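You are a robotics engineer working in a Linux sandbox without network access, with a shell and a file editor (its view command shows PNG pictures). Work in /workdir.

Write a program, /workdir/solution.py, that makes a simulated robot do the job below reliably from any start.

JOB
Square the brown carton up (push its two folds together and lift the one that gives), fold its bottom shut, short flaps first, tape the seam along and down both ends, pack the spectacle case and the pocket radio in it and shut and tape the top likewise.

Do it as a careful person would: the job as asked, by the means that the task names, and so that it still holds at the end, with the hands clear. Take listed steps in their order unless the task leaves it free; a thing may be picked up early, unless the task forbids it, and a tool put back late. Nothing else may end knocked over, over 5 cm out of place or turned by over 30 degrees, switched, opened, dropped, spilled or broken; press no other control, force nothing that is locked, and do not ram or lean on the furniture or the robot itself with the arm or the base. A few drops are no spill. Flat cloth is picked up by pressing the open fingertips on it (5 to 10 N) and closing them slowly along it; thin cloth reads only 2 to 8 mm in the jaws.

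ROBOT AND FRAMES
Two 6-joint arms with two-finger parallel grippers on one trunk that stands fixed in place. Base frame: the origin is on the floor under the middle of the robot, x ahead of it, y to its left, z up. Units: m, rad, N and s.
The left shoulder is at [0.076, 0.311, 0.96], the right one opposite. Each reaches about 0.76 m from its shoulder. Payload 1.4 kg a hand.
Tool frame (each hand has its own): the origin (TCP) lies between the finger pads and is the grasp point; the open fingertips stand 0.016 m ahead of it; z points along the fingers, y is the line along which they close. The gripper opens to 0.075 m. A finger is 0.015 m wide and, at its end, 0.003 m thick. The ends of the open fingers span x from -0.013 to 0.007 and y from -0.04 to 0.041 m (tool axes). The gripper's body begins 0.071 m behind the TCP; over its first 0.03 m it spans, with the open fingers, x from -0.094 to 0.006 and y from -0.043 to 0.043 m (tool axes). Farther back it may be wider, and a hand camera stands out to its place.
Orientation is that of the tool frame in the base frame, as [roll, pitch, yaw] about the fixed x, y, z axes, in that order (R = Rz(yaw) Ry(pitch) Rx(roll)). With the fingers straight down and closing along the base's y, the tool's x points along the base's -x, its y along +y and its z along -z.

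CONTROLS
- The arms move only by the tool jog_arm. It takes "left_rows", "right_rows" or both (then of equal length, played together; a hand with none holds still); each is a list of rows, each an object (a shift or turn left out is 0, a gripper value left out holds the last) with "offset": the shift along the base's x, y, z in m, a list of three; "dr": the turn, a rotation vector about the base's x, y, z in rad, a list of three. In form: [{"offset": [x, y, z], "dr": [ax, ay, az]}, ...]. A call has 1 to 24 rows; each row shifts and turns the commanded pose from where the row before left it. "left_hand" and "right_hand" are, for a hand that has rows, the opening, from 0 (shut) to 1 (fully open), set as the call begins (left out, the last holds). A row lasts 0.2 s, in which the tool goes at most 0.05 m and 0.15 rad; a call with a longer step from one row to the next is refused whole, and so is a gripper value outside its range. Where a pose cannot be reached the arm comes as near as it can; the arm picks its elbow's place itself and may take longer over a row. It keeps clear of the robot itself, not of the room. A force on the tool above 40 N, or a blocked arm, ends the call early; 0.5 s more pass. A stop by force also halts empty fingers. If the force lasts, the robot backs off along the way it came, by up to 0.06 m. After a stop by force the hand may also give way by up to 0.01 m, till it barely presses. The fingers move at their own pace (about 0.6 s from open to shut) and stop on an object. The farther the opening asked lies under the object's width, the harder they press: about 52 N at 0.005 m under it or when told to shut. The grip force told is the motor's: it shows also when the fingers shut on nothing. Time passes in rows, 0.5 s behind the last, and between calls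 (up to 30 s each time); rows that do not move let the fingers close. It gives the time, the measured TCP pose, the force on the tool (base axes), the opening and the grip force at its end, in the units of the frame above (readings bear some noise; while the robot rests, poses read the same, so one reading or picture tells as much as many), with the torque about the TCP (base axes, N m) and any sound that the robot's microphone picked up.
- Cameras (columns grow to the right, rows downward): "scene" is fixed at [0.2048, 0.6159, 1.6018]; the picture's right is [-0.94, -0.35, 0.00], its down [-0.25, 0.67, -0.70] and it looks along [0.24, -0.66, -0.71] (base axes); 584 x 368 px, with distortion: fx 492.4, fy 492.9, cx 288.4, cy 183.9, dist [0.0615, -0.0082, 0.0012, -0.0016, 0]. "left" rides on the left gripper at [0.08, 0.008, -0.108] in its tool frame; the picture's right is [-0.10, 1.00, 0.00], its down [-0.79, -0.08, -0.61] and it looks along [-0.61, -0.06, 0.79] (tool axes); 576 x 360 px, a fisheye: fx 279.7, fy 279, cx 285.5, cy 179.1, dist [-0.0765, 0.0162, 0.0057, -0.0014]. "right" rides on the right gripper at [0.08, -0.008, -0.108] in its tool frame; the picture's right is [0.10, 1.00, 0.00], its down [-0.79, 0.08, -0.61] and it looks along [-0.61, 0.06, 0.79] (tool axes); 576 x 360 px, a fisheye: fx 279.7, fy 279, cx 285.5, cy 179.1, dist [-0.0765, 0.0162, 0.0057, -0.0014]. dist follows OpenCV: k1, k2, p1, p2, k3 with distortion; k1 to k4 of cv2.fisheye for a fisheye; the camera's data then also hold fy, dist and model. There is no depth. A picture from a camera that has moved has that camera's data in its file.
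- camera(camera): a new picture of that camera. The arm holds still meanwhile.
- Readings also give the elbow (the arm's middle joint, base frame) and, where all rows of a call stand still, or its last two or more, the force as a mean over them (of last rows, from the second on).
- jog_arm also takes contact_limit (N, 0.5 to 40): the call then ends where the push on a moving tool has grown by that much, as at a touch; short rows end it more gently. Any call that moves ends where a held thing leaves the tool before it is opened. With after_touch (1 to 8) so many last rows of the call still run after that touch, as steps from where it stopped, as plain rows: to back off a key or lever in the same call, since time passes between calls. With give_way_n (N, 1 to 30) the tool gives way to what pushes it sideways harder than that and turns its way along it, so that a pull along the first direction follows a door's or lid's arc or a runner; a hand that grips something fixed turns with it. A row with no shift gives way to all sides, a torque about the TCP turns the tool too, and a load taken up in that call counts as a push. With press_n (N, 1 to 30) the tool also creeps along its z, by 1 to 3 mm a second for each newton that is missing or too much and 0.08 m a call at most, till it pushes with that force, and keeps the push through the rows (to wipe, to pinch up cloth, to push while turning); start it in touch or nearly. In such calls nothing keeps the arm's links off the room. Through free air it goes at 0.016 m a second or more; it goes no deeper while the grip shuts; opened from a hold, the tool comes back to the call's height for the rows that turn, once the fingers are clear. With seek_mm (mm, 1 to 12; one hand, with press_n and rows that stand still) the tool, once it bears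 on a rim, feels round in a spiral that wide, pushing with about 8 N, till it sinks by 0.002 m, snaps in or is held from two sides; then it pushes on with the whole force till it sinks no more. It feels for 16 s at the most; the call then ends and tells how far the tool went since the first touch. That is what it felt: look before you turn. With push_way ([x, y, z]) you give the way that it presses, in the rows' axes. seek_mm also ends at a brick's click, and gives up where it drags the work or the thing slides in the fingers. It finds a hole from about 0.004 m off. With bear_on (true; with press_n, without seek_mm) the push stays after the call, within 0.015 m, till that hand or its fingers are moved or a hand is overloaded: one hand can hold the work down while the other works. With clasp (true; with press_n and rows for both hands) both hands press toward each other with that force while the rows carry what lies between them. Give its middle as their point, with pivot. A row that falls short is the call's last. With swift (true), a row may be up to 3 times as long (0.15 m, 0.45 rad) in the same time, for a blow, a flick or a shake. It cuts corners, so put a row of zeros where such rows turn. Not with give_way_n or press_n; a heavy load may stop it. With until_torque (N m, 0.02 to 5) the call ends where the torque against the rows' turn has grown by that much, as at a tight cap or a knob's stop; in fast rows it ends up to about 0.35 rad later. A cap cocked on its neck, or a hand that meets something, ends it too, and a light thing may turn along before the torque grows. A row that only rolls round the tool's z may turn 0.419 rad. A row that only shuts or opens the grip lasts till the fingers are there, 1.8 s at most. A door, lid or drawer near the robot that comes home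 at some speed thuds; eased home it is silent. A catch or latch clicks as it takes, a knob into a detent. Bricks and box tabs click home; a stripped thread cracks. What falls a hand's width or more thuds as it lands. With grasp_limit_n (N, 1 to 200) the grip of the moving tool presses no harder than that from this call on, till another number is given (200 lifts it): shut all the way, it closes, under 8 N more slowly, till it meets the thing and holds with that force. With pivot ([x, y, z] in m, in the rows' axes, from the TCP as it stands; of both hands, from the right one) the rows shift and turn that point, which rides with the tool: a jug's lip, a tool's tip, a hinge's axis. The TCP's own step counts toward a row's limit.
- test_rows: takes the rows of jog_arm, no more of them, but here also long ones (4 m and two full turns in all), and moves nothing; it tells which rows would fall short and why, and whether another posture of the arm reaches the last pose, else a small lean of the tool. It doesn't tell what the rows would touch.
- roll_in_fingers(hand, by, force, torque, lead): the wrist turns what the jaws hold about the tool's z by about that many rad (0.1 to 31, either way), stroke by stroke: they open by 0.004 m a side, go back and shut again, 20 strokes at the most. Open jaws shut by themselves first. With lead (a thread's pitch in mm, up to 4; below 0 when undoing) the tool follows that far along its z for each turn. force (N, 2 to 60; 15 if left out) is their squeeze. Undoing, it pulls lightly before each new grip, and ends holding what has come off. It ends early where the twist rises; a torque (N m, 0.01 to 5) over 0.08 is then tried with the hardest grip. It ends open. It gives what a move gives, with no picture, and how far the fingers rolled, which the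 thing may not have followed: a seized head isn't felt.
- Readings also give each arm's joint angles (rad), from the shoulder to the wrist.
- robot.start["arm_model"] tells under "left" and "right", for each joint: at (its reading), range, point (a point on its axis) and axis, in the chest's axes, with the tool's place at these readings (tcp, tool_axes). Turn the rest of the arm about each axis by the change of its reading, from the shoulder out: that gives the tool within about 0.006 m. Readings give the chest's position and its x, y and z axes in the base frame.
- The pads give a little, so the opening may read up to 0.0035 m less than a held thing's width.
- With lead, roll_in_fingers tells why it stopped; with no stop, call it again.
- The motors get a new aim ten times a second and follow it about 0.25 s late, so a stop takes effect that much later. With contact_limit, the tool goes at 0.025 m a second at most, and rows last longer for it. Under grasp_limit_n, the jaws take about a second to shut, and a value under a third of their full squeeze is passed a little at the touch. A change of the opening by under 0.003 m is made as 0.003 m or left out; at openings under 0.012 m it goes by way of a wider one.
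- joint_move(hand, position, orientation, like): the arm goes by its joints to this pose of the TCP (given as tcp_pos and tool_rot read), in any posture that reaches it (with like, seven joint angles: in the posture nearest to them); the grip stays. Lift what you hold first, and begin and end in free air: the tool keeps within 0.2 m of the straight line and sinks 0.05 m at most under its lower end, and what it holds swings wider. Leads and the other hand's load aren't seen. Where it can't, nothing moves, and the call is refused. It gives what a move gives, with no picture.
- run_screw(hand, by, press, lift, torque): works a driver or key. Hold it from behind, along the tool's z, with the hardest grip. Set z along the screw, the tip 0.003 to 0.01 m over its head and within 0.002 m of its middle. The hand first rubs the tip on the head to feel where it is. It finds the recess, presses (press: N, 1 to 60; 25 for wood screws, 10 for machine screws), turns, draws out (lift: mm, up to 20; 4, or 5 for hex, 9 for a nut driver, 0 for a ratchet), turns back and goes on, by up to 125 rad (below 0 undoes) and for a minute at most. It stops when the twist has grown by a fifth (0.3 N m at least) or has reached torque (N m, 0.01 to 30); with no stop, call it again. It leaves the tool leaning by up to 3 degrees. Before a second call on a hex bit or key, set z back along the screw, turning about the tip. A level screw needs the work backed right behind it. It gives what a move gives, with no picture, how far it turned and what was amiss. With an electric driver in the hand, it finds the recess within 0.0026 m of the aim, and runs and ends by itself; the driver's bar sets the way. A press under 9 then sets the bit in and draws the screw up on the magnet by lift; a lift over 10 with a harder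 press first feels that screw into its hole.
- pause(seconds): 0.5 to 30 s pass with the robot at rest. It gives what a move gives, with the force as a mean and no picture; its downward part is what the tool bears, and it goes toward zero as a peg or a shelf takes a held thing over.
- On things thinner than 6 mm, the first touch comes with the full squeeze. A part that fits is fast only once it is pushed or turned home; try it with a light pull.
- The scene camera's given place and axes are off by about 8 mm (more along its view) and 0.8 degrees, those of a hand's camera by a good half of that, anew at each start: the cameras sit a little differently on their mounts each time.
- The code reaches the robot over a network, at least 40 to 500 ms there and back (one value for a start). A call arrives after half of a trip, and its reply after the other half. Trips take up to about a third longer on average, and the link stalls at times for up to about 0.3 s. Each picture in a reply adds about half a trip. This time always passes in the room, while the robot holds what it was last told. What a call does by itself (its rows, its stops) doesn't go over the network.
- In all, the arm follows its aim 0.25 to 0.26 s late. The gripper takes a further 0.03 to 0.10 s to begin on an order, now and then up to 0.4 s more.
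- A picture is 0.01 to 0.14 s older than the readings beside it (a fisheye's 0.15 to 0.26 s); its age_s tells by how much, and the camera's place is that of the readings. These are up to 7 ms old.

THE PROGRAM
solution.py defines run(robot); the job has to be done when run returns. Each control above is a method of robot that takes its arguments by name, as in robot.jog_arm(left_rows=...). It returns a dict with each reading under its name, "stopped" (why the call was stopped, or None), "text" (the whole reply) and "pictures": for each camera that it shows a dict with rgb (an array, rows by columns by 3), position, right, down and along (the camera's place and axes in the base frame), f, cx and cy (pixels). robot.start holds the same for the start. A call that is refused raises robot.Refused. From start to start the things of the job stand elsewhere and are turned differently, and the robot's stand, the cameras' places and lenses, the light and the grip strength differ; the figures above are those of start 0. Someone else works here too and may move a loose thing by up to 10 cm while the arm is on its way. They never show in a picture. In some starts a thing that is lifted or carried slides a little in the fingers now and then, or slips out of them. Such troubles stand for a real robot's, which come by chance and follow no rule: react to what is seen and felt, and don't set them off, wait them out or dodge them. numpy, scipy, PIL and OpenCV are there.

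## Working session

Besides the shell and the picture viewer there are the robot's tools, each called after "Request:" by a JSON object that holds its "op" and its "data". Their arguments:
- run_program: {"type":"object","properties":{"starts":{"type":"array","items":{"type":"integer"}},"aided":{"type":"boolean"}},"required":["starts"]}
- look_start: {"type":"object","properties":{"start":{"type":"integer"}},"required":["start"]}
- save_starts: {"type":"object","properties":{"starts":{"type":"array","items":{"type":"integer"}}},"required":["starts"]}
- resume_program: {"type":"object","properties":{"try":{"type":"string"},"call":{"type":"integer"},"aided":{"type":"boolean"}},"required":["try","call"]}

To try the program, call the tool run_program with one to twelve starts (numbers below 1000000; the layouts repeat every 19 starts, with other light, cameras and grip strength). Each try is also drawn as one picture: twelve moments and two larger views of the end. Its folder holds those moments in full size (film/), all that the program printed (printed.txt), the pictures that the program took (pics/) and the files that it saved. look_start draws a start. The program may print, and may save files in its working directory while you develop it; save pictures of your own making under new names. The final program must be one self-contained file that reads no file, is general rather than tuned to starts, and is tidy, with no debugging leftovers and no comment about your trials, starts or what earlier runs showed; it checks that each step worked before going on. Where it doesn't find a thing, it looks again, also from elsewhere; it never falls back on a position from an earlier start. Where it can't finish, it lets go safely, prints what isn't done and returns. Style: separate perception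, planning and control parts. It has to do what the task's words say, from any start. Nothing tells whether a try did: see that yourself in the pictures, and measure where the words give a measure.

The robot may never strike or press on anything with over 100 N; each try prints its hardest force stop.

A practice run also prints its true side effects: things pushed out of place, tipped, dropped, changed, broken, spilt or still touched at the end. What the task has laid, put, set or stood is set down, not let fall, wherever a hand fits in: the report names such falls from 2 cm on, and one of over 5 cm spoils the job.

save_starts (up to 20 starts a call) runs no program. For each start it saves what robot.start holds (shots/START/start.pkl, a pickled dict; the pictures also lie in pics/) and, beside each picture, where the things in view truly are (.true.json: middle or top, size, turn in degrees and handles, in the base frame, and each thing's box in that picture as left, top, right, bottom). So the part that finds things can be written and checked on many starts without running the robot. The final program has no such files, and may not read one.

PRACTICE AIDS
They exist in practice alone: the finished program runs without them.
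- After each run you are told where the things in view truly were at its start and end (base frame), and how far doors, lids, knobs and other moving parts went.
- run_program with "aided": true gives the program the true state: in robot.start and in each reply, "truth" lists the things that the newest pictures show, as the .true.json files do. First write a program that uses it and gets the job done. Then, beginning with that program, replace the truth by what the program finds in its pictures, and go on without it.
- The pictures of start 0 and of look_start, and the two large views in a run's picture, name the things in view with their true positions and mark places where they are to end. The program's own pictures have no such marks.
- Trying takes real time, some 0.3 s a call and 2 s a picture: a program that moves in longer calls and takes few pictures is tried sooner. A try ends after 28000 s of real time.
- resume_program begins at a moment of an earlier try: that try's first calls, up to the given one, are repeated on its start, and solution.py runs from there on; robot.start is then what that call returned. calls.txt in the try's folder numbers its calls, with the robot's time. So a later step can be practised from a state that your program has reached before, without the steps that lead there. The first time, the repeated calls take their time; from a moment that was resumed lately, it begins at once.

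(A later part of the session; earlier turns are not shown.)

View /workdir/pics/a.png

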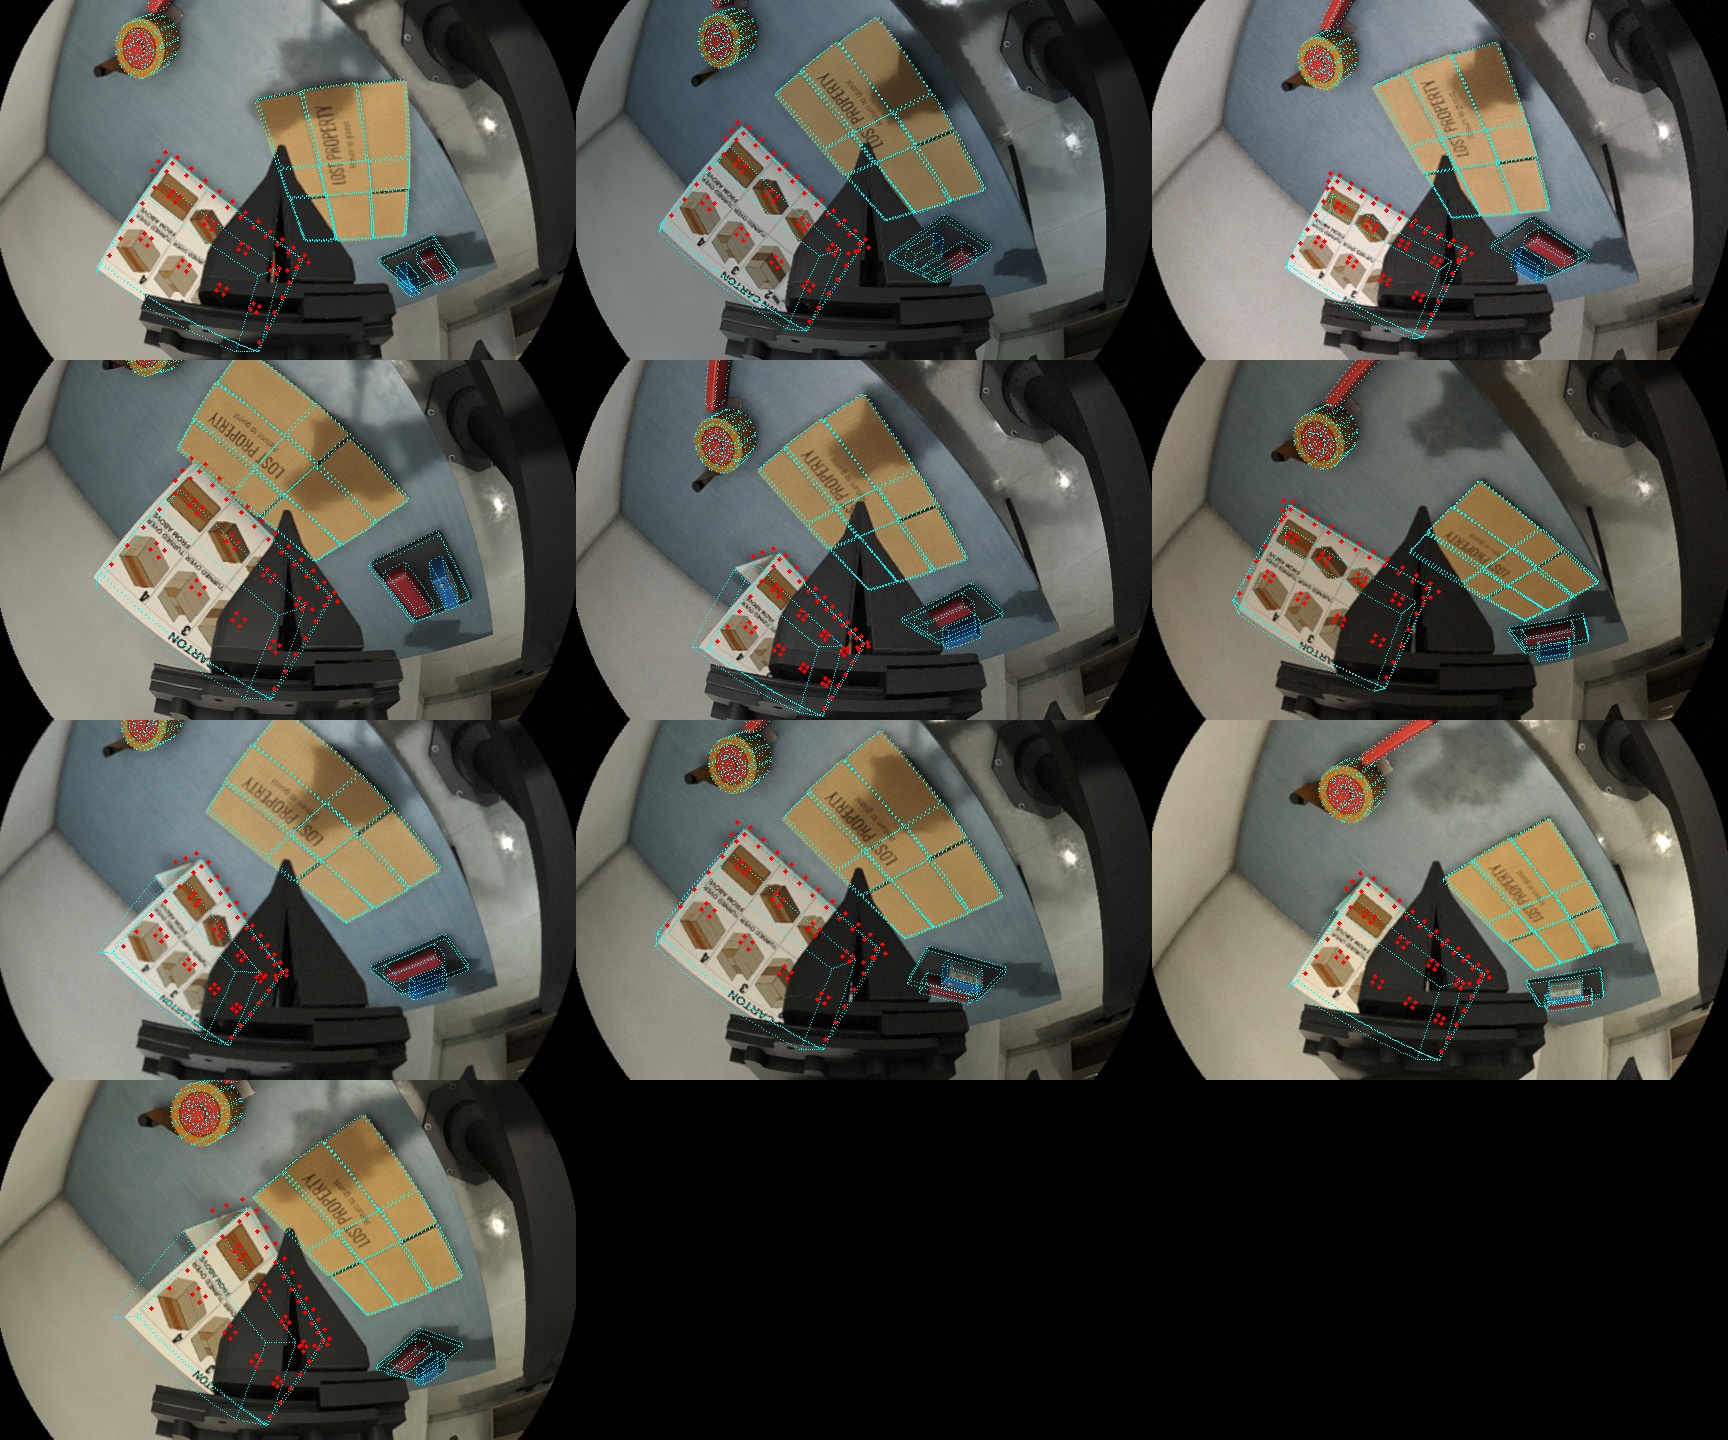

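```bash
cd /workdir; ls; ls dev dev/src
```

```text
dev
pics
runs
shots
solution.py
start0
dev:
c1.py
c2.py
c3.py
c4.py
c5.py
c6.py
e1.py
e10.py
e11.py
e12.py
e13.py
e14.py
e15.py
e16.py
e17.py
e18.py
e19.py
e2.py
e20.py
e21.py
e22.py
e23.py
e24.py
e25.py
e26.py
e27.py
e3.py
e4.py
e5.py
e6.py
e7.py
e8.py
e9.py
fake.py
lay.py
lib0.py
lib1.py
lib2.py
lib3.py
lib4.py
lib5.py
lib6.py
mk.sh
mont.py
plan.py
s1.py
s2.py
s3.py
s4.py
sim.py
simr.py
src
survey.py
t0.py
t1.py
t2.py
tru.py

dev/src:
1_geometry.py
2_robot.py
3_things.py
4_perception.py
5_planning.py
6_control.py
```

```bash
cd /workdir/dev/src; cat 1_geometry.py 2_robot.py
```

```text
"""Squares up a flat carton, tapes its bottom shut, packs it and tapes its top shut, with two arms.

Lengths are in metres, forces in newtons; angles are in degrees unless they belong to a joint or a rotation vector.
The parts, in order: geometry, the robot's model, the things' models, perception, planning, control, skills, the job.
"""
from collections import namedtuple
from dataclasses import dataclass, field, replace

import cv2
import numpy as np
from scipy.spatial.transform import Rotation


class Trouble(Exception):
    """A step did not come out as it should."""


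class Halted(Trouble):
    """The robot ended a move early."""


# ======================================================================================================================
# Geometry
# ======================================================================================================================
UP = np.array([0.0, 0.0, 1.0])
ZERO = np.zeros(3)
TABLE = 0.735
Box = namedtuple('Box', 'centre axes half')


def norm(v):
    return np.linalg.norm(v, axis=-1)


def unit(v):
    return np.asarray(v, float) / (norm(v)[..., None] + 1e-12)


def cos(degrees):
    return np.cos(np.radians(degrees))


def sin(degrees):
    return np.sin(np.radians(degrees))


def wrap(degrees, period=360):
    return (degrees + period / 2) % period - period / 2


def heading(degrees):
    return np.array([cos(degrees), sin(degrees), 0.0])


def bearing(v):
    return np.degrees(np.arctan2(v[1], v[0]))


def about(axis, radians):
    """Rotation matrices about the x (0), y (1) or z (2) axis."""
    radians = np.asarray(radians, float)
    i, j = (axis + 1) % 3, (axis + 2) % 3
    m = np.zeros(radians.shape + (3, 3))
    m[..., axis, axis] = 1
    m[..., i, i] = m[..., j, j] = np.cos(radians)
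    m[..., j, i] = np.sin(radians)
    m[..., i, j] = -m[..., j, i]
    return m


def yawed(degrees):
    return about(2, np.radians(degrees))


def turned(vector):
    """Rotation matrices of rotation vectors."""
    vector = np.array(vector, float)
    return Rotation.from_rotvec(vector.reshape(-1, 3)).as_matrix().reshape(vector.shape + (3,))


def turn_between(a, b):
    return Rotation.from_matrix(b @ np.swapaxes(a, -1, -2)).as_rotvec()


def frame(z, x):
    """The axes whose z is given and whose x is as near to the given one as can be."""
    z = unit(z)
    y = unit(np.cross(z, x))
    return np.stack([np.cross(y, z), y, z], -1)


def tool(yaw, tilt, roll=0):
    """Tool axes: fingers down, then rolled about themselves and swung out by tilt toward the heading yaw."""
    return yawed(yaw) @ about(1, -np.radians(tilt)) @ yawed(roll) @ np.diag([-1.0, 1.0, -1.0])


def span(low, high):
    return Box(np.add(low, high) / 2, np.eye(3), np.subtract(high, low) / 2)


def placed(boxes, origin, axes):
    return [Box(origin + axes @ b.centre, axes @ b.axes, b.half) for b in boxes]


def box_distance(points, boxes):
    """Signed distance from each point to the nearest box."""
    nearest = np.full(points.shape[:-1], 9.0)
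    for box in boxes:
        d = np.abs((points - box.centre) @ box.axes) - box.half
        nearest = np.minimum(nearest, norm(np.maximum(d, 0)) + np.minimum(d.max(-1), 0))
    return nearest


def sphere_distance(points, spheres):
    """Distance from each point to the nearest sphere; a sphere is a row x, y, z, radius."""
    centres = spheres[:, :3]
    squares = (points ** 2).sum(-1)[..., None] - 2 * points @ centres.T + (centres ** 2).sum(-1)
    return (np.sqrt(np.maximum(squares, 0)) - spheres[:, 3]).min(-1)


def maximise(score, start, spread, count=64, rounds=8):
    """Cross-entropy search; score takes rows of parameters. Gives the best score and its parameters."""
    rng = np.random.default_rng(0)
    mean, spread = np.array(start, float), np.array(spread, float)
    best = (-np.inf, mean)
    for _ in range(rounds):
        trials = mean + spread * rng.normal(size=(count, len(mean)))
        trials[0] = best[1]
        scores = score(trials)
        elite = np.argsort(-scores)[:count // 8]
        best = (scores[elite[0]], trials[elite[0]])
        mean, spread = trials[elite].mean(0), 0.7 * trials[elite].std(0) + 0.3 * spread
    return best


# ======================================================================================================================
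# The robot's model
# ======================================================================================================================
HANDS = ('left', 'right')
OTHER = {'left': 'right', 'right': 'left'}
OPEN = 0.075
TIP = np.array([-0.003, 0.0, 0.016])
TRUNK = span((-0.3, -0.42, 0), (0.15, 0.42, 0.89))


class Arm:
    """Joints: a yaw, three pitches, the wrist's yaw and its roll. At zero the upper arm stands, the rest is level."""
    LOW = np.array([-2.58, -1.536, -1.25, -1.536, -1.5, -2.06])
    HIGH = np.array([2.58, 2.06, 1.483, 1.536, 1.5, 2.06])
    STIFFNESS = np.array([80.0, 80.0, 80.0, 10.0, 10.0, 10.0])
    SHOULDER, UPPER, FORE, WRIST = 0.02, 0.264, np.array([0.245, 0.0, 0.06]), 0.074
    FLANGE = np.array([[0.0, 0.0, 1.0], [0.0, 1.0, 0.0], [-1.0, 0.0, 0.0]])
    TCP = np.array([0.044, 0.0, 0.1663])
    LINK_RADII = np.array([0.036, 0.04, 0.04, 0.045, 0.05])

    def __init__(self, base):
        self.base = np.array(base)

    def chain(self, q):
        """The TCP, the tool's axes, and a point and the direction of each joint's axis."""
        plane = about(2, q[..., 0])
        upper, fore, link = (plane @ about(1, q[..., 1:k].sum(-1)) for k in (2, 3, 4))
        shoulder = self.base + self.SHOULDER * plane[..., 0]
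        elbow = shoulder + self.UPPER * upper[..., 2]
        wrist = elbow + fore @ self.FORE
        flange = wrist + self.WRIST * link[..., 0]
        axes = link @ about(2, q[..., 4]) @ about(0, q[..., 5]) @ self.FLANGE
        points = np.stack([0 * shoulder + self.base, shoulder, elbow, wrist, flange, flange], -2)
        ways = np.stack([plane[..., 2], plane[..., 1], plane[..., 1], plane[..., 1], link[..., 2], axes[..., 2]], -2)
        return flange + axes @ self.TCP, axes, points, ways

    def pose(self, q):
        return self.chain(q)[:2]

    def solve(self, tcp, axes):
        """The joint angles for a pose, and by how much they stay within their ranges."""
        flange = tcp - axes @ self.TCP - self.base
        yaw = np.arctan2(flange[..., 1], flange[..., 0])
        m = about(2, -yaw) @ axes @ self.FLANGE.T
        pitch = np.arctan2(-m[..., 2, 0], m[..., 0, 0])
        out = norm(flange[..., :2]) - self.SHOULDER - self.WRIST * np.cos(pitch)
        up = flange[..., 2] + self.WRIST * np.sin(pitch)
        a, b, c = self.UPPER, norm(self.FORE), np.hypot(out, up)
        bend = np.arccos(np.clip((c * c - a * a - b * b) / (2 * a * b), -1, 1))
        shoulder = np.arctan2(out, up) - np.arctan2(b * np.sin(bend), a + b * np.cos(bend))
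        elbow = bend - np.pi / 2 + np.arctan2(self.FORE[2], self.FORE[0])
        q = np.stack([yaw, shoulder, elbow, wrap(pitch - shoulder - elbow, 2 * np.pi),
                      np.arcsin(np.clip(m[..., 1, 0], -1, 1)), np.arctan2(-m[..., 1, 2], m[..., 1, 1])], -1)
        return q, np.minimum(np.minimum(q - self.LOW, self.HIGH - q).min(-1), 10 * (a + b - c))

    def lead(self, q, at, force):
        """How far the joints' aims must lie ahead of q for the tool's point `at` to push with a force."""
        tcp, axes, points, ways = self.chain(q)
        return np.cross(ways, (tcp + axes @ at)[..., None, :] - points) @ force / self.STIFFNESS

    def spheres(self, q, hand):
        """Spheres round the hand (given in its own frame) and the links, in the base frame."""
        tcp, axes, points, ways = self.chain(q)
        elbow, wrist = points[..., 2, :], points[..., 3, :]
        motor = points[..., 4, :] + 0.055 * ways[..., 4, :]
        links = np.stack([motor] + [wrist + (elbow - wrist) * t for t in np.linspace(0, 1, 4)], -2)
        centres = np.concatenate([tcp[..., None, :] + hand[:, :3] @ np.swapaxes(axes, -1, -2), links], -2)
        radii = np.broadcast_to(np.r_[hand[:, 3], self.LINK_RADII][:, None], centres.shape[:-1] + (1,))
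        return np.concatenate([centres, radii], -1)


ARMS = {'left': Arm((0.06, 0.3, 0.96)), 'right': Arm((0.06, -0.3, 0.96))}


def hand_spheres(gap):
    """Spheres that fill the wedge-shaped fingers, the gripper's body and the camera on its stalk."""
    fingers = ((0.0, (-0.022, 0.003), 0.002, 0.003), (-0.02, (-0.043, -0.02, 0.002), 0.005, 0.005),
               (-0.04, (-0.065, -0.035, 0.0), 0.009, 0.008), (-0.058, (-0.083, -0.045, -0.007), 0.015, 0.014))
    spheres = [(x, side * (gap / 2 + y), z, r) for z, xs, y, r in fingers for x in xs for side in (-1, 1)]
    spheres += [(x, y, -0.085, 0.016) for x in (-0.08, -0.045, -0.008) for y in (-0.033, 0, 0.033)]
    spheres += [(-0.044, 0, z, 0.034) for z in (-0.12, -0.15, -0.18)]
    return np.array(spheres + [(0.09, 0, -0.118, 0.018), (0.06, 0, -0.12, 0.008), (0.03, 0, -0.12, 0.008)])


def tip_toward(axes, way):
    """The point of the shut fingertips that first meets a surface lying in that direction."""
    return TIP + np.array([0.005, 0.002, 0]) * np.clip(way @ axes / 0.25, -1, 1)


def camera_mount(hand):
    """The hand camera's place and its axes (right, down, along) in the tool frame."""
    side = 1 if hand == 'right' else -1
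    return np.array([0.08, -0.008 * side, -0.108]), frame([-0.61, 0.06 * side, 0.79], [0.1 * side, 1, 0])
```

```bash
cd /workdir/dev/src; cat 3_things.py 5_planning.py 6_control.py
```

```text
# ======================================================================================================================
# The things' models
# ======================================================================================================================
CARD = 0.0033
HALF_LENGTH, HALF_WIDTH, HALF_HEIGHT, FLAP = 0.11, 0.075, 0.0456, 0.0764
END, SIDE, RIM = HALF_LENGTH + CARD, HALF_WIDTH + CARD, HALF_HEIGHT + CARD
LEFT, RIGHT, NEAR, FAR = range(4)
OUTWARD = np.array([(-1.0, 0, 0), (1.0, 0, 0), (0, -1.0, 0), (0, 1.0, 0)])
HINGE_HEIGHT = np.array([0.0416, 0.0416, HALF_HEIGHT, HALF_HEIGHT])


@dataclass(frozen=True)
class Thing:
    """Something on the table. It is made of boxes (`parts`) with rounded edges and shows in one `colour`.

    `leeway` is how far each of its parameters may be off. `probes` are points in its own level frame, each set with
    the colour that it shows.
    """
    x: float
    y: float
    yaw: float

    rounding = 0.0
    leeway = (0.05, 0.05, 20.0)

    @property
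    def place(self):
        return np.array([self.x, self.y, 0.0])

    @property
    def along(self):
        return heading(self.yaw)

    @property
    def across(self):
        return heading(self.yaw + 90)

    def at(self, place, yaw):
        return replace(self, x=place[0], y=place[1], yaw=yaw)

    def varied(self, by):
        return replace(self, x=self.x + by[0], y=self.y + by[1], yaw=self.yaw + by[2])

    def hull(self):
        return self.parts()


def lattice(xs, ys, z):
    return np.array([(x, y, z) for x in xs for y in ys])


def ring(half_x, half_y, z):
    return np.vstack([lattice(np.linspace(-half_x, half_x, 7), (-half_y, half_y), z),
                      lattice((-half_x, half_x), np.linspace(-half_y, half_y, 6)[1:-1], z)])


@dataclass(frozen=True)
class Carton(Thing):
    """The carton, standing or lying on a long wall with one mouth toward the robot.

    Its x axis runs along it to the right, its z axis out of the upper (or near) mouth. `corner` is the angle between
    its walls, `flaps` are the angles by which the flaps of that mouth are folded in, `shut` tells of the other mouth.
    """
    lying: bool = True
    corner: float = 90.0
    flaps: tuple = (0.0, 0.0, 0.0, 0.0)
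    shut: bool = False

    name, colour = 'carton', 'brown'

    @property
    def leeway(self):
        corner = 0.1 if self.shut else 12.0 if self.lying and self.corner > 6 else 2.0
        return (0.05, 0.05, 20.0, corner) + (1.0 if self.lying else 10.0,) * 4

    def varied(self, by):
        return replace(super().varied(by), corner=self.corner + by[3], flaps=tuple(np.add(self.flaps, by[4:])))

    def probes(self):
        corners = lattice((-0.85, 0, 0.85), (-0.88, 0, 0.88), 0)
        return [(np.vstack([b.centre + corners * b.half @ b.axes.T for b in self.at(ZERO, 0).parts()]), 'brown')]

    @property
    def axes(self):
        return yawed(self.yaw) @ about(0, np.pi / 2 * self.lying)

    @property
    def depth(self):
        """From the middle to the lower (or far) end."""
        return RIM if self.shut else HALF_HEIGHT + FLAP

    @property
    def centre(self):
        standing = CARD + HALF_WIDTH * sin(self.corner) if self.lying else self.depth
        return self.place + (TABLE + standing) * UP

    @property
    def top(self):
        return self.centre + RIM * UP

    def hinge(self, wall):
        """The middle of a wall's inner face and that face's outward normal, in the carton's own frame."""
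        slant = np.array([cos(self.corner), sin(self.corner), 0.0])
        if wall in (NEAR, FAR):
            return OUTWARD[wall][1] * HALF_WIDTH * slant, OUTWARD[wall]
        return OUTWARD[wall] * HALF_LENGTH, OUTWARD[wall][0] * np.cross(slant, UP)

    def flap(self, wall, angle, mouth=1):
        """A flap's hinge, its direction from there and its outer face's normal, in the carton's own frame."""
        middle, out = self.hinge(wall)
        way = mouth * UP * cos(angle) - out * sin(angle)
        return middle + mouth * HINGE_HEIGHT[wall] * UP, way, out * cos(angle) + mouth * UP * sin(angle)

    def on_flap(self, wall, angle, reach, side=0.0):
        """A point on a flap's outer face, `reach` from the hinge and `side` along it, and the face's normal."""
        hinge, way, normal = self.flap(wall, angle)
        point = hinge + reach * way + CARD * normal + side * np.array([wall >= NEAR, wall < NEAR, 0])
        return self.centre + self.axes @ point, self.axes @ normal

    def parts(self):
        boxes = []
        for wall in range(4):
            middle, out = self.hinge(wall)
            half = HALF_WIDTH if wall < NEAR else HALF_LENGTH
            boxes.append(Box(middle + out * CARD / 2, frame(out, UP), np.array([HINGE_HEIGHT[wall], half, CARD / 2])))
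            for mouth, angle in ((1, self.flaps[wall]), (-1, 90 * self.shut)):
                hinge, way, normal = self.flap(wall, angle, mouth)
                boxes.append(Box(hinge + way * FLAP / 2 + normal * CARD / 2, frame(normal, way),
                                 np.array([FLAP / 2, half - 0.002, CARD / 2])))
        return placed(boxes, self.centre, self.axes)

    def hull(self):
        rise = HALF_HEIGHT + CARD + FLAP * max(cos(min(self.flaps)), 0)
        half = np.array([END + HALF_WIDTH * abs(cos(self.corner)), HALF_WIDTH * sin(self.corner) + CARD,
                         (rise + self.depth) / 2])
        return placed([Box((rise - self.depth) / 2 * UP, np.eye(3), half)], self.centre, self.axes)


@dataclass(frozen=True)
class Item(Thing):
    """A block-shaped thing that stands on a surface at height `base`; its x axis is its long one."""
    base: float = TABLE + 0.004

    @property
    def centre(self):
        return self.place + (self.base + self.half[2]) * UP

    def parts(self):
        return [Box(self.centre, yawed(self.yaw), np.array(self.half))]

    def probes(self):
        length, width, height = self.half
        top = lattice(np.linspace(-length, length, 9) * 0.88, np.linspace(-width, width, 3) * 0.6, self.base + 2 * height)
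        return [(top - 0.4 * self.rounding * UP, self.colour)]


class Case(Item):
    name, colour, half, rounding = 'spectacle case', 'red', (0.075, 0.026, 0.018), 0.0115


class Radio(Item):
    name, colour, half, rounding = 'pocket radio', 'blue', (0.05, 0.015, 0.0285), 0.004


class Tray(Thing):
    name = 'tray'

    def parts(self):
        return [Box(self.place + (TABLE + 0.007) * UP, yawed(self.yaw), np.array([0.11, 0.08, 0.007]))]

    def probes(self):
        return [(ring(0.103, 0.073, TABLE + 0.01), 'dark'), (ring(0.123, 0.093, TABLE + 0.005), 'table')]


class Leaflet(Thing):
    """The folded sheet that stands behind the work like a tent; its origin is the middle of its front foot."""
    name = 'leaflet'

    def parts(self):
        face = Box(np.array([0, 0.052, TABLE + 0.131]), about(0, np.radians(-20)), np.array([0.21, 0.004, 0.141]))
        return placed([face, span((-0.21, 0.09, TABLE), (0.21, 0.193, TABLE + 0.265))], self.place, yawed(self.yaw))

    def probes(self):
        def on_face(xs, rises):
            return np.array([(x, 0.364 * rise, TABLE + rise) for x in xs for rise in rises])

        margin = [on_face(np.linspace(-0.2, 0.2, 11), [0.008]), on_face((-0.202, 0.202), np.linspace(0.03, 0.24, 6))]
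        drawings = on_face(np.add.outer((-0.145, -0.045, 0.055, 0.155), (-0.01, 0.01)).ravel(), (0.055, 0.07, 0.16, 0.175))
        beside = [lattice(np.linspace(-0.2, 0.2, 11), [-0.015], TABLE), lattice((-0.23, 0.23), (0, 0.04, 0.08), TABLE)]
        return [(np.vstack(margin), 'paper'), (drawings, 'brown'), (np.vstack(beside), 'worktop')]


class Gun(Thing):
    """The tape gun on its side. Its origin is where it is gripped, its x axis runs along the handle to the roller."""
    name, colour, rounding = 'tape gun', 'bright', 0.003

    HEIGHT, WEIGHT = 0.021, 5.0
    ROLL, ROLL_RADIUS = np.array([0.111, 0.027, 0.009]), 0.053
    ROLLER, ROLLER_RADIUS = np.array([0.216, -0.032, 0.008]), 0.012
    MASS_CENTRE = np.array([0.085, 0.018, 0.008])
    HANDLE = span((-0.079, -0.011, -0.007), (0.043, 0.011, 0.023))

    @property
    def centre(self):
        return self.place + (TABLE + self.HEIGHT) * UP

    @classmethod
    def own_parts(cls):
        """The handle, and the roll as a twelve-sided prism."""
        half = np.array([cls.ROLL_RADIUS * 0.983, cls.ROLL_RADIUS * 0.263 + 0.002, 0.026])
        return [cls.HANDLE] + [Box(cls.ROLL, yawed(a), half) for a in range(0, 180, 30)]

    @classmethod
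    def own_spheres(cls):
        spheres = [(x, 0, z, 0.014) for x in (-0.068, -0.035, 0, 0.035) for z in (-0.004, 0.02)]
        spheres += [(*(cls.ROLL + 0.028 * heading(a)), 0.031) for a in range(0, 360, 60)]
        nose = ((0.216, -0.032), (0.193, -0.012), (0.17, -0.002))
        return np.array(spheres + [(x, y, z, 0.013) for x, y in nose for z in (-0.009, 0.025)])

    def parts(self):
        return placed(self.own_parts(), self.centre, yawed(self.yaw))

    def probes(self):
        top = self.ROLL + (TABLE + self.HEIGHT + 0.026) * UP
        circle = np.array([heading(a) for a in range(0, 360, 30)])
        handle = lattice(np.linspace(-0.072, 0.036, 8), (-0.005, 0.005), TABLE + self.HEIGHT + 0.018)
        return [(np.vstack([handle, top + 0.022 * circle]), 'red'), (top + 0.044 * circle, 'brown')]

    def hull(self):
        body = [self.HANDLE, Box(self.ROLL, np.eye(3), np.array([0.05, 0.05, 0.029])),
                span((0.14, -0.044, -0.021), (0.228, 0.01, 0.035))]
        return placed(body, self.centre, yawed(self.yaw))


class World:
    """What is known of the table: the things on it by name, the carton, and the x of its front edge."""

    def __init__(self):
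        self.things, self.carton, self.front = {}, None, None

    def surroundings(self, *without):
        """All obstacles but the carton."""
        return [box for name, thing in self.things.items() if name not in without for box in thing.hull()]

    def obstacles(self, *without):
        return self.surroundings(*without) + self.carton.hull()


# ======================================================================================================================
# Planning
# ======================================================================================================================
@dataclass(frozen=True, eq=False)
class Aim:
    """The tool's point `at` (in its own frame) is to be at `point`, pushing with `force`."""
    point: np.ndarray
    axes: np.ndarray
    force: np.ndarray = field(default_factory=ZERO.copy)
    at: np.ndarray = field(default_factory=TIP.copy)

    def pose(self):
        return self.point - self.axes @ self.at, self.axes

    def moved(self, shift, force=ZERO):
        return Aim(self.point + shift, self.axes, force, self.at)


def room(spheres, boxes, other=None):
    """The free distance round each sphere: to the table, the trunk, the boxes and the other arm's spheres."""
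    centres = spheres[..., :3]
    free = np.minimum(centres[..., 2] - TABLE, box_distance(centres, boxes + [TRUNK]))
    if other is not None:
        free = np.minimum(free, sphere_distance(centres, other) - np.minimum(1.5 * spheres[..., 3], 0.025))
    return free - spheres[..., 3]


def route(arm, start, goal, shape, boxes, other):
    """Joint angles to pass through on the way to the goal, or None. Near its ends the way may be as tight as they."""
    levers = np.array([0.45, 0.45, 0.35, 0.2, 0.2, 0.08])
    steps = np.linspace(0, 1, 17)[:, None]
    rng = np.random.default_rng(0)

    def far(a, b):
        return norm((a - b) * levers)

    def free(q):
        return room(arm.spheres(q, shape), boxes, other).min(-1)

    at_start, at_goal = free(start) - 0.002, free(goal) - 0.002

    def clear(q):
        need = np.minimum(0.03, np.minimum(at_start + 0.15 * far(q, start), at_goal + 0.15 * far(q, goal)))
        return (free(q) >= need) & (arm.solve(*arm.pose(q))[1] > 0)

    def joined(a, b):
        return clear(a[..., None, :] + (b - a)[..., None, :] * steps[1:-1]).all(-1)

    if joined(start, goal):
        return [goal]
    firsts = seconds = np.empty((0, 6))
    for spread in (0.2, 0.35, 0.5, 0.6, 0.8, 0.8):
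        vias = start + (goal - start) * rng.random((200, 1)) + spread * rng.normal(size=(200, 6))
        vias = np.clip(vias, arm.LOW + 0.1, arm.HIGH - 0.1)
        vias = vias[clear(vias)]
        out, home = joined(start, vias), joined(goal, vias)
        if (out & home).any():
            vias = vias[out & home]
            return [vias[np.argmin(far(vias, start) + far(vias, goal))], goal]
        firsts, seconds = np.vstack([firsts, vias[out]]), np.vstack([seconds, vias[home]])
        if len(firsts) and len(seconds):
            length = far(firsts, start)[:, None] + far(firsts[:, None], seconds) + far(seconds, goal)
            i, j = np.unravel_index(np.argsort(length, axis=None)[:120], length.shape)
            good = np.flatnonzero(joined(firsts[i], seconds[j]))
            if len(good):
                return [firsts[i[good[0]]], seconds[j[good[0]]], goal]
    return None


def viewpoint(hand, target, wanted, boxes, other):
    """An aim from which the hand's camera has the target in the free part of its picture, near the wanted place."""
    arm, place, shape = ARMS[hand], camera_mount(hand)[0], hand_spheres(OPEN)

    def poses(p):
        eye = wanted + p[:, :3]
        sight = unit(target - eye)
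        axes = frame(sight, unit(arm.base - target) * [1, 1, 0] - 0.5 * UP) @ about(2, p[:, 3]) @ about(1, 0.3 + p[:, 4])
        return eye - axes @ place, axes

    def score(p):
        q, margin = arm.solve(*poses(p))
        ease = np.minimum(margin / 0.2, room(arm.spheres(q, shape), boxes, other).min(-1) / 0.045)
        return np.minimum(ease, 1) - 2 * norm(p[:, :3]) - 0.05 * np.abs(p[:, 3]) - 6 * p[:, 4] ** 2

    tcp, axes = poses(maximise(score, np.zeros(5), [0.05, 0.05, 0.05, 0.5, 0.06])[1][None])
    return Aim(tcp[0], axes[0], at=ZERO)


# ======================================================================================================================
# Control
# ======================================================================================================================
class Arms:
    """Drives the soft arms. Their commands lead the aims by what the wanted force, the load and friction take."""
    MOST_BIAS = np.array([0.04, 0.04, 0.04, 0.1, 0.1, 0.1])

    def __init__(self, robot):
        self.robot, self.reading = robot, robot.start
        self.command = {hand: self.pose(hand) for hand in HANDS}
        self.aim = {hand: Aim(*self.pose(hand), at=ZERO) for hand in HANDS}
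        self.bias = {hand: np.zeros(6) for hand in HANDS}
        self.load = {hand: None for hand in HANDS}
        self.sounds = ''

    def pose(self, hand):
        axes = Rotation.from_euler('xyz', self.reading[hand + '_tool_rot']).as_matrix()
        return np.array(self.reading[hand + '_tcp_pos']), axes

    def point(self, hand, at=TIP):
        tcp, axes = self.pose(hand)
        return tcp + axes @ at

    def joints(self, hand):
        return ARMS[hand].solve(*self.pose(hand))[0]

    def gap(self, hand):
        return self.reading[hand + '_finger_gap']

    def shape(self, hand, gap=0.0):
        """Spheres round the hand and what it carries, in the tool frame."""
        shape = hand_spheres(max(gap, self.gap(hand)))
        return np.vstack([shape, self.load[hand].spheres]) if self.load[hand] else shape

    def spheres(self, hand):
        return ARMS[hand].spheres(self.joints(hand), self.shape(hand))

    def call(self, control, **arguments):
        reply = getattr(self.robot, control)(**arguments)
        if 'left_tcp_pos' in reply:
            self.reading = reply
        self.sounds += str(reply.get('heard', ''))
        return reply

    def wait(self, seconds):
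        self.call('pause', seconds=seconds)

    def follow(self, paths, step, **options):
        """Takes the commands of the hands through their lists of poses, in rows of at most `step`."""
        rows = {hand: [] for hand in paths}
        last = {hand: self.command[hand] for hand in paths}
        for poses in zip(*paths.values()):
            moves = [(tcp - last[hand][0], turn_between(last[hand][1], axes)) for hand, (tcp, axes) in zip(paths, poses)]
            count = int(max(max(norm(shift) / step, norm(turn) / 0.145) for shift, turn in moves)) + 1
            for hand, (shift, turn) in zip(paths, moves):
                rows[hand] += [{'offset': (shift / count).tolist(), 'dr': (turn / count).tolist()}] * count
            last = dict(zip(paths, poses))
        for first in range(0, max(map(len, rows.values())), 24):
            reply = self.call('jog_arm', **{hand + '_rows': rows[hand][first:first + 24] for hand in rows}, **options)
            if reply['stopped'] or any('out of reach' in key for key in reply):
                for hand in HANDS if reply['stopped'] else paths:
                    self.command[hand] = self.pose(hand)
                raise Halted(reply['stopped'] or 'a pose was out of reach')
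        self.command.update(last)

    def lead(self, hand, aim):
        """The command that brings the tool to an aim."""
        arm, load = ARMS[hand], self.load[hand]
        q = arm.solve(*aim.pose())[0]
        ahead = self.bias[hand] + arm.lead(q, aim.at, aim.force)
        if load:
            ahead = ahead + arm.lead(q, load.centre, load.weight * UP)
        return arm.pose(np.clip(q + ahead, arm.LOW + 0.01, arm.HIGH - 0.01))

    def send(self, aims, step=0.02, **options):
        """Moves each hand through its list of aims. Gives how far each is off its last aim."""
        self.aim.update({hand: path[-1] for hand, path in aims.items()})
        self.follow({hand: [self.lead(hand, aim) for aim in path] for hand, path in aims.items()}, step, **options)
        return {hand: self.point(hand, path[-1].at) - path[-1].point for hand, path in aims.items()}

    def learn(self, hand, excused=ZERO):
        """Takes most of the hand's error into its commands, but for the part that is due to what it touches."""
        wanted = ARMS[hand].solve(*self.aim[hand].moved(excused).pose())[0]
        self.bias[hand] = np.clip(self.bias[hand] + 0.7 * (wanted - self.joints(hand)), -self.MOST_BIAS, self.MOST_BIAS)

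    def track(self, aims, step=0.02):
        errors = self.send(aims, step)
        for hand in aims:
            self.learn(hand)
        return errors

    def reach(self, aims, step=0.02, within=0.003):
        """Goes straight to one aim for each hand, in free air, and trims."""
        for _ in range(3):
            errors = self.track({hand: [aim] * 2 for hand, aim in aims.items()}, step)
            if max(norm(error) for error in errors.values()) < within:
                break

    def grip(self, hand, gap, rows=5, **options):
        self.follow({hand: [self.command[hand]] * rows}, 0.01, **{hand + '_hand': gap / OPEN}, **options)

    def travel(self, hand, aim, boxes, gap=None):
        """Goes to an aim round the boxes and the other arm; the fingers go to `gap` on the way."""
        arm, here = ARMS[hand], self.joints(hand)
        goal, margin = arm.solve(*aim.pose())
        way = route(arm, here, goal, self.shape(hand, gap or 0.0), boxes, self.spheres(OTHER[hand]))
        if margin < 0 or way is None:
            raise Trouble(f'the {hand} hand finds no way to {aim.point.round(2)}')
        path = []
        for there in way:
            tcp, axes = arm.pose(np.linspace(here, there, 11))
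            rows = max(norm(np.diff(tcp, axis=0)).max() / 0.04, norm(turn_between(axes[:-1], axes[1:])).max() / 0.125)
            path += [Aim(*arm.pose(q), at=ZERO) for q in np.linspace(here, there, int(10 * rows) + 2)[1:]]
            here = there
        self.bias[hand] = np.zeros(6)
        self.send({hand: path[:-1] + [aim]}, 0.048, **({} if gap is None else {hand + '_hand': gap / OPEN}))
```

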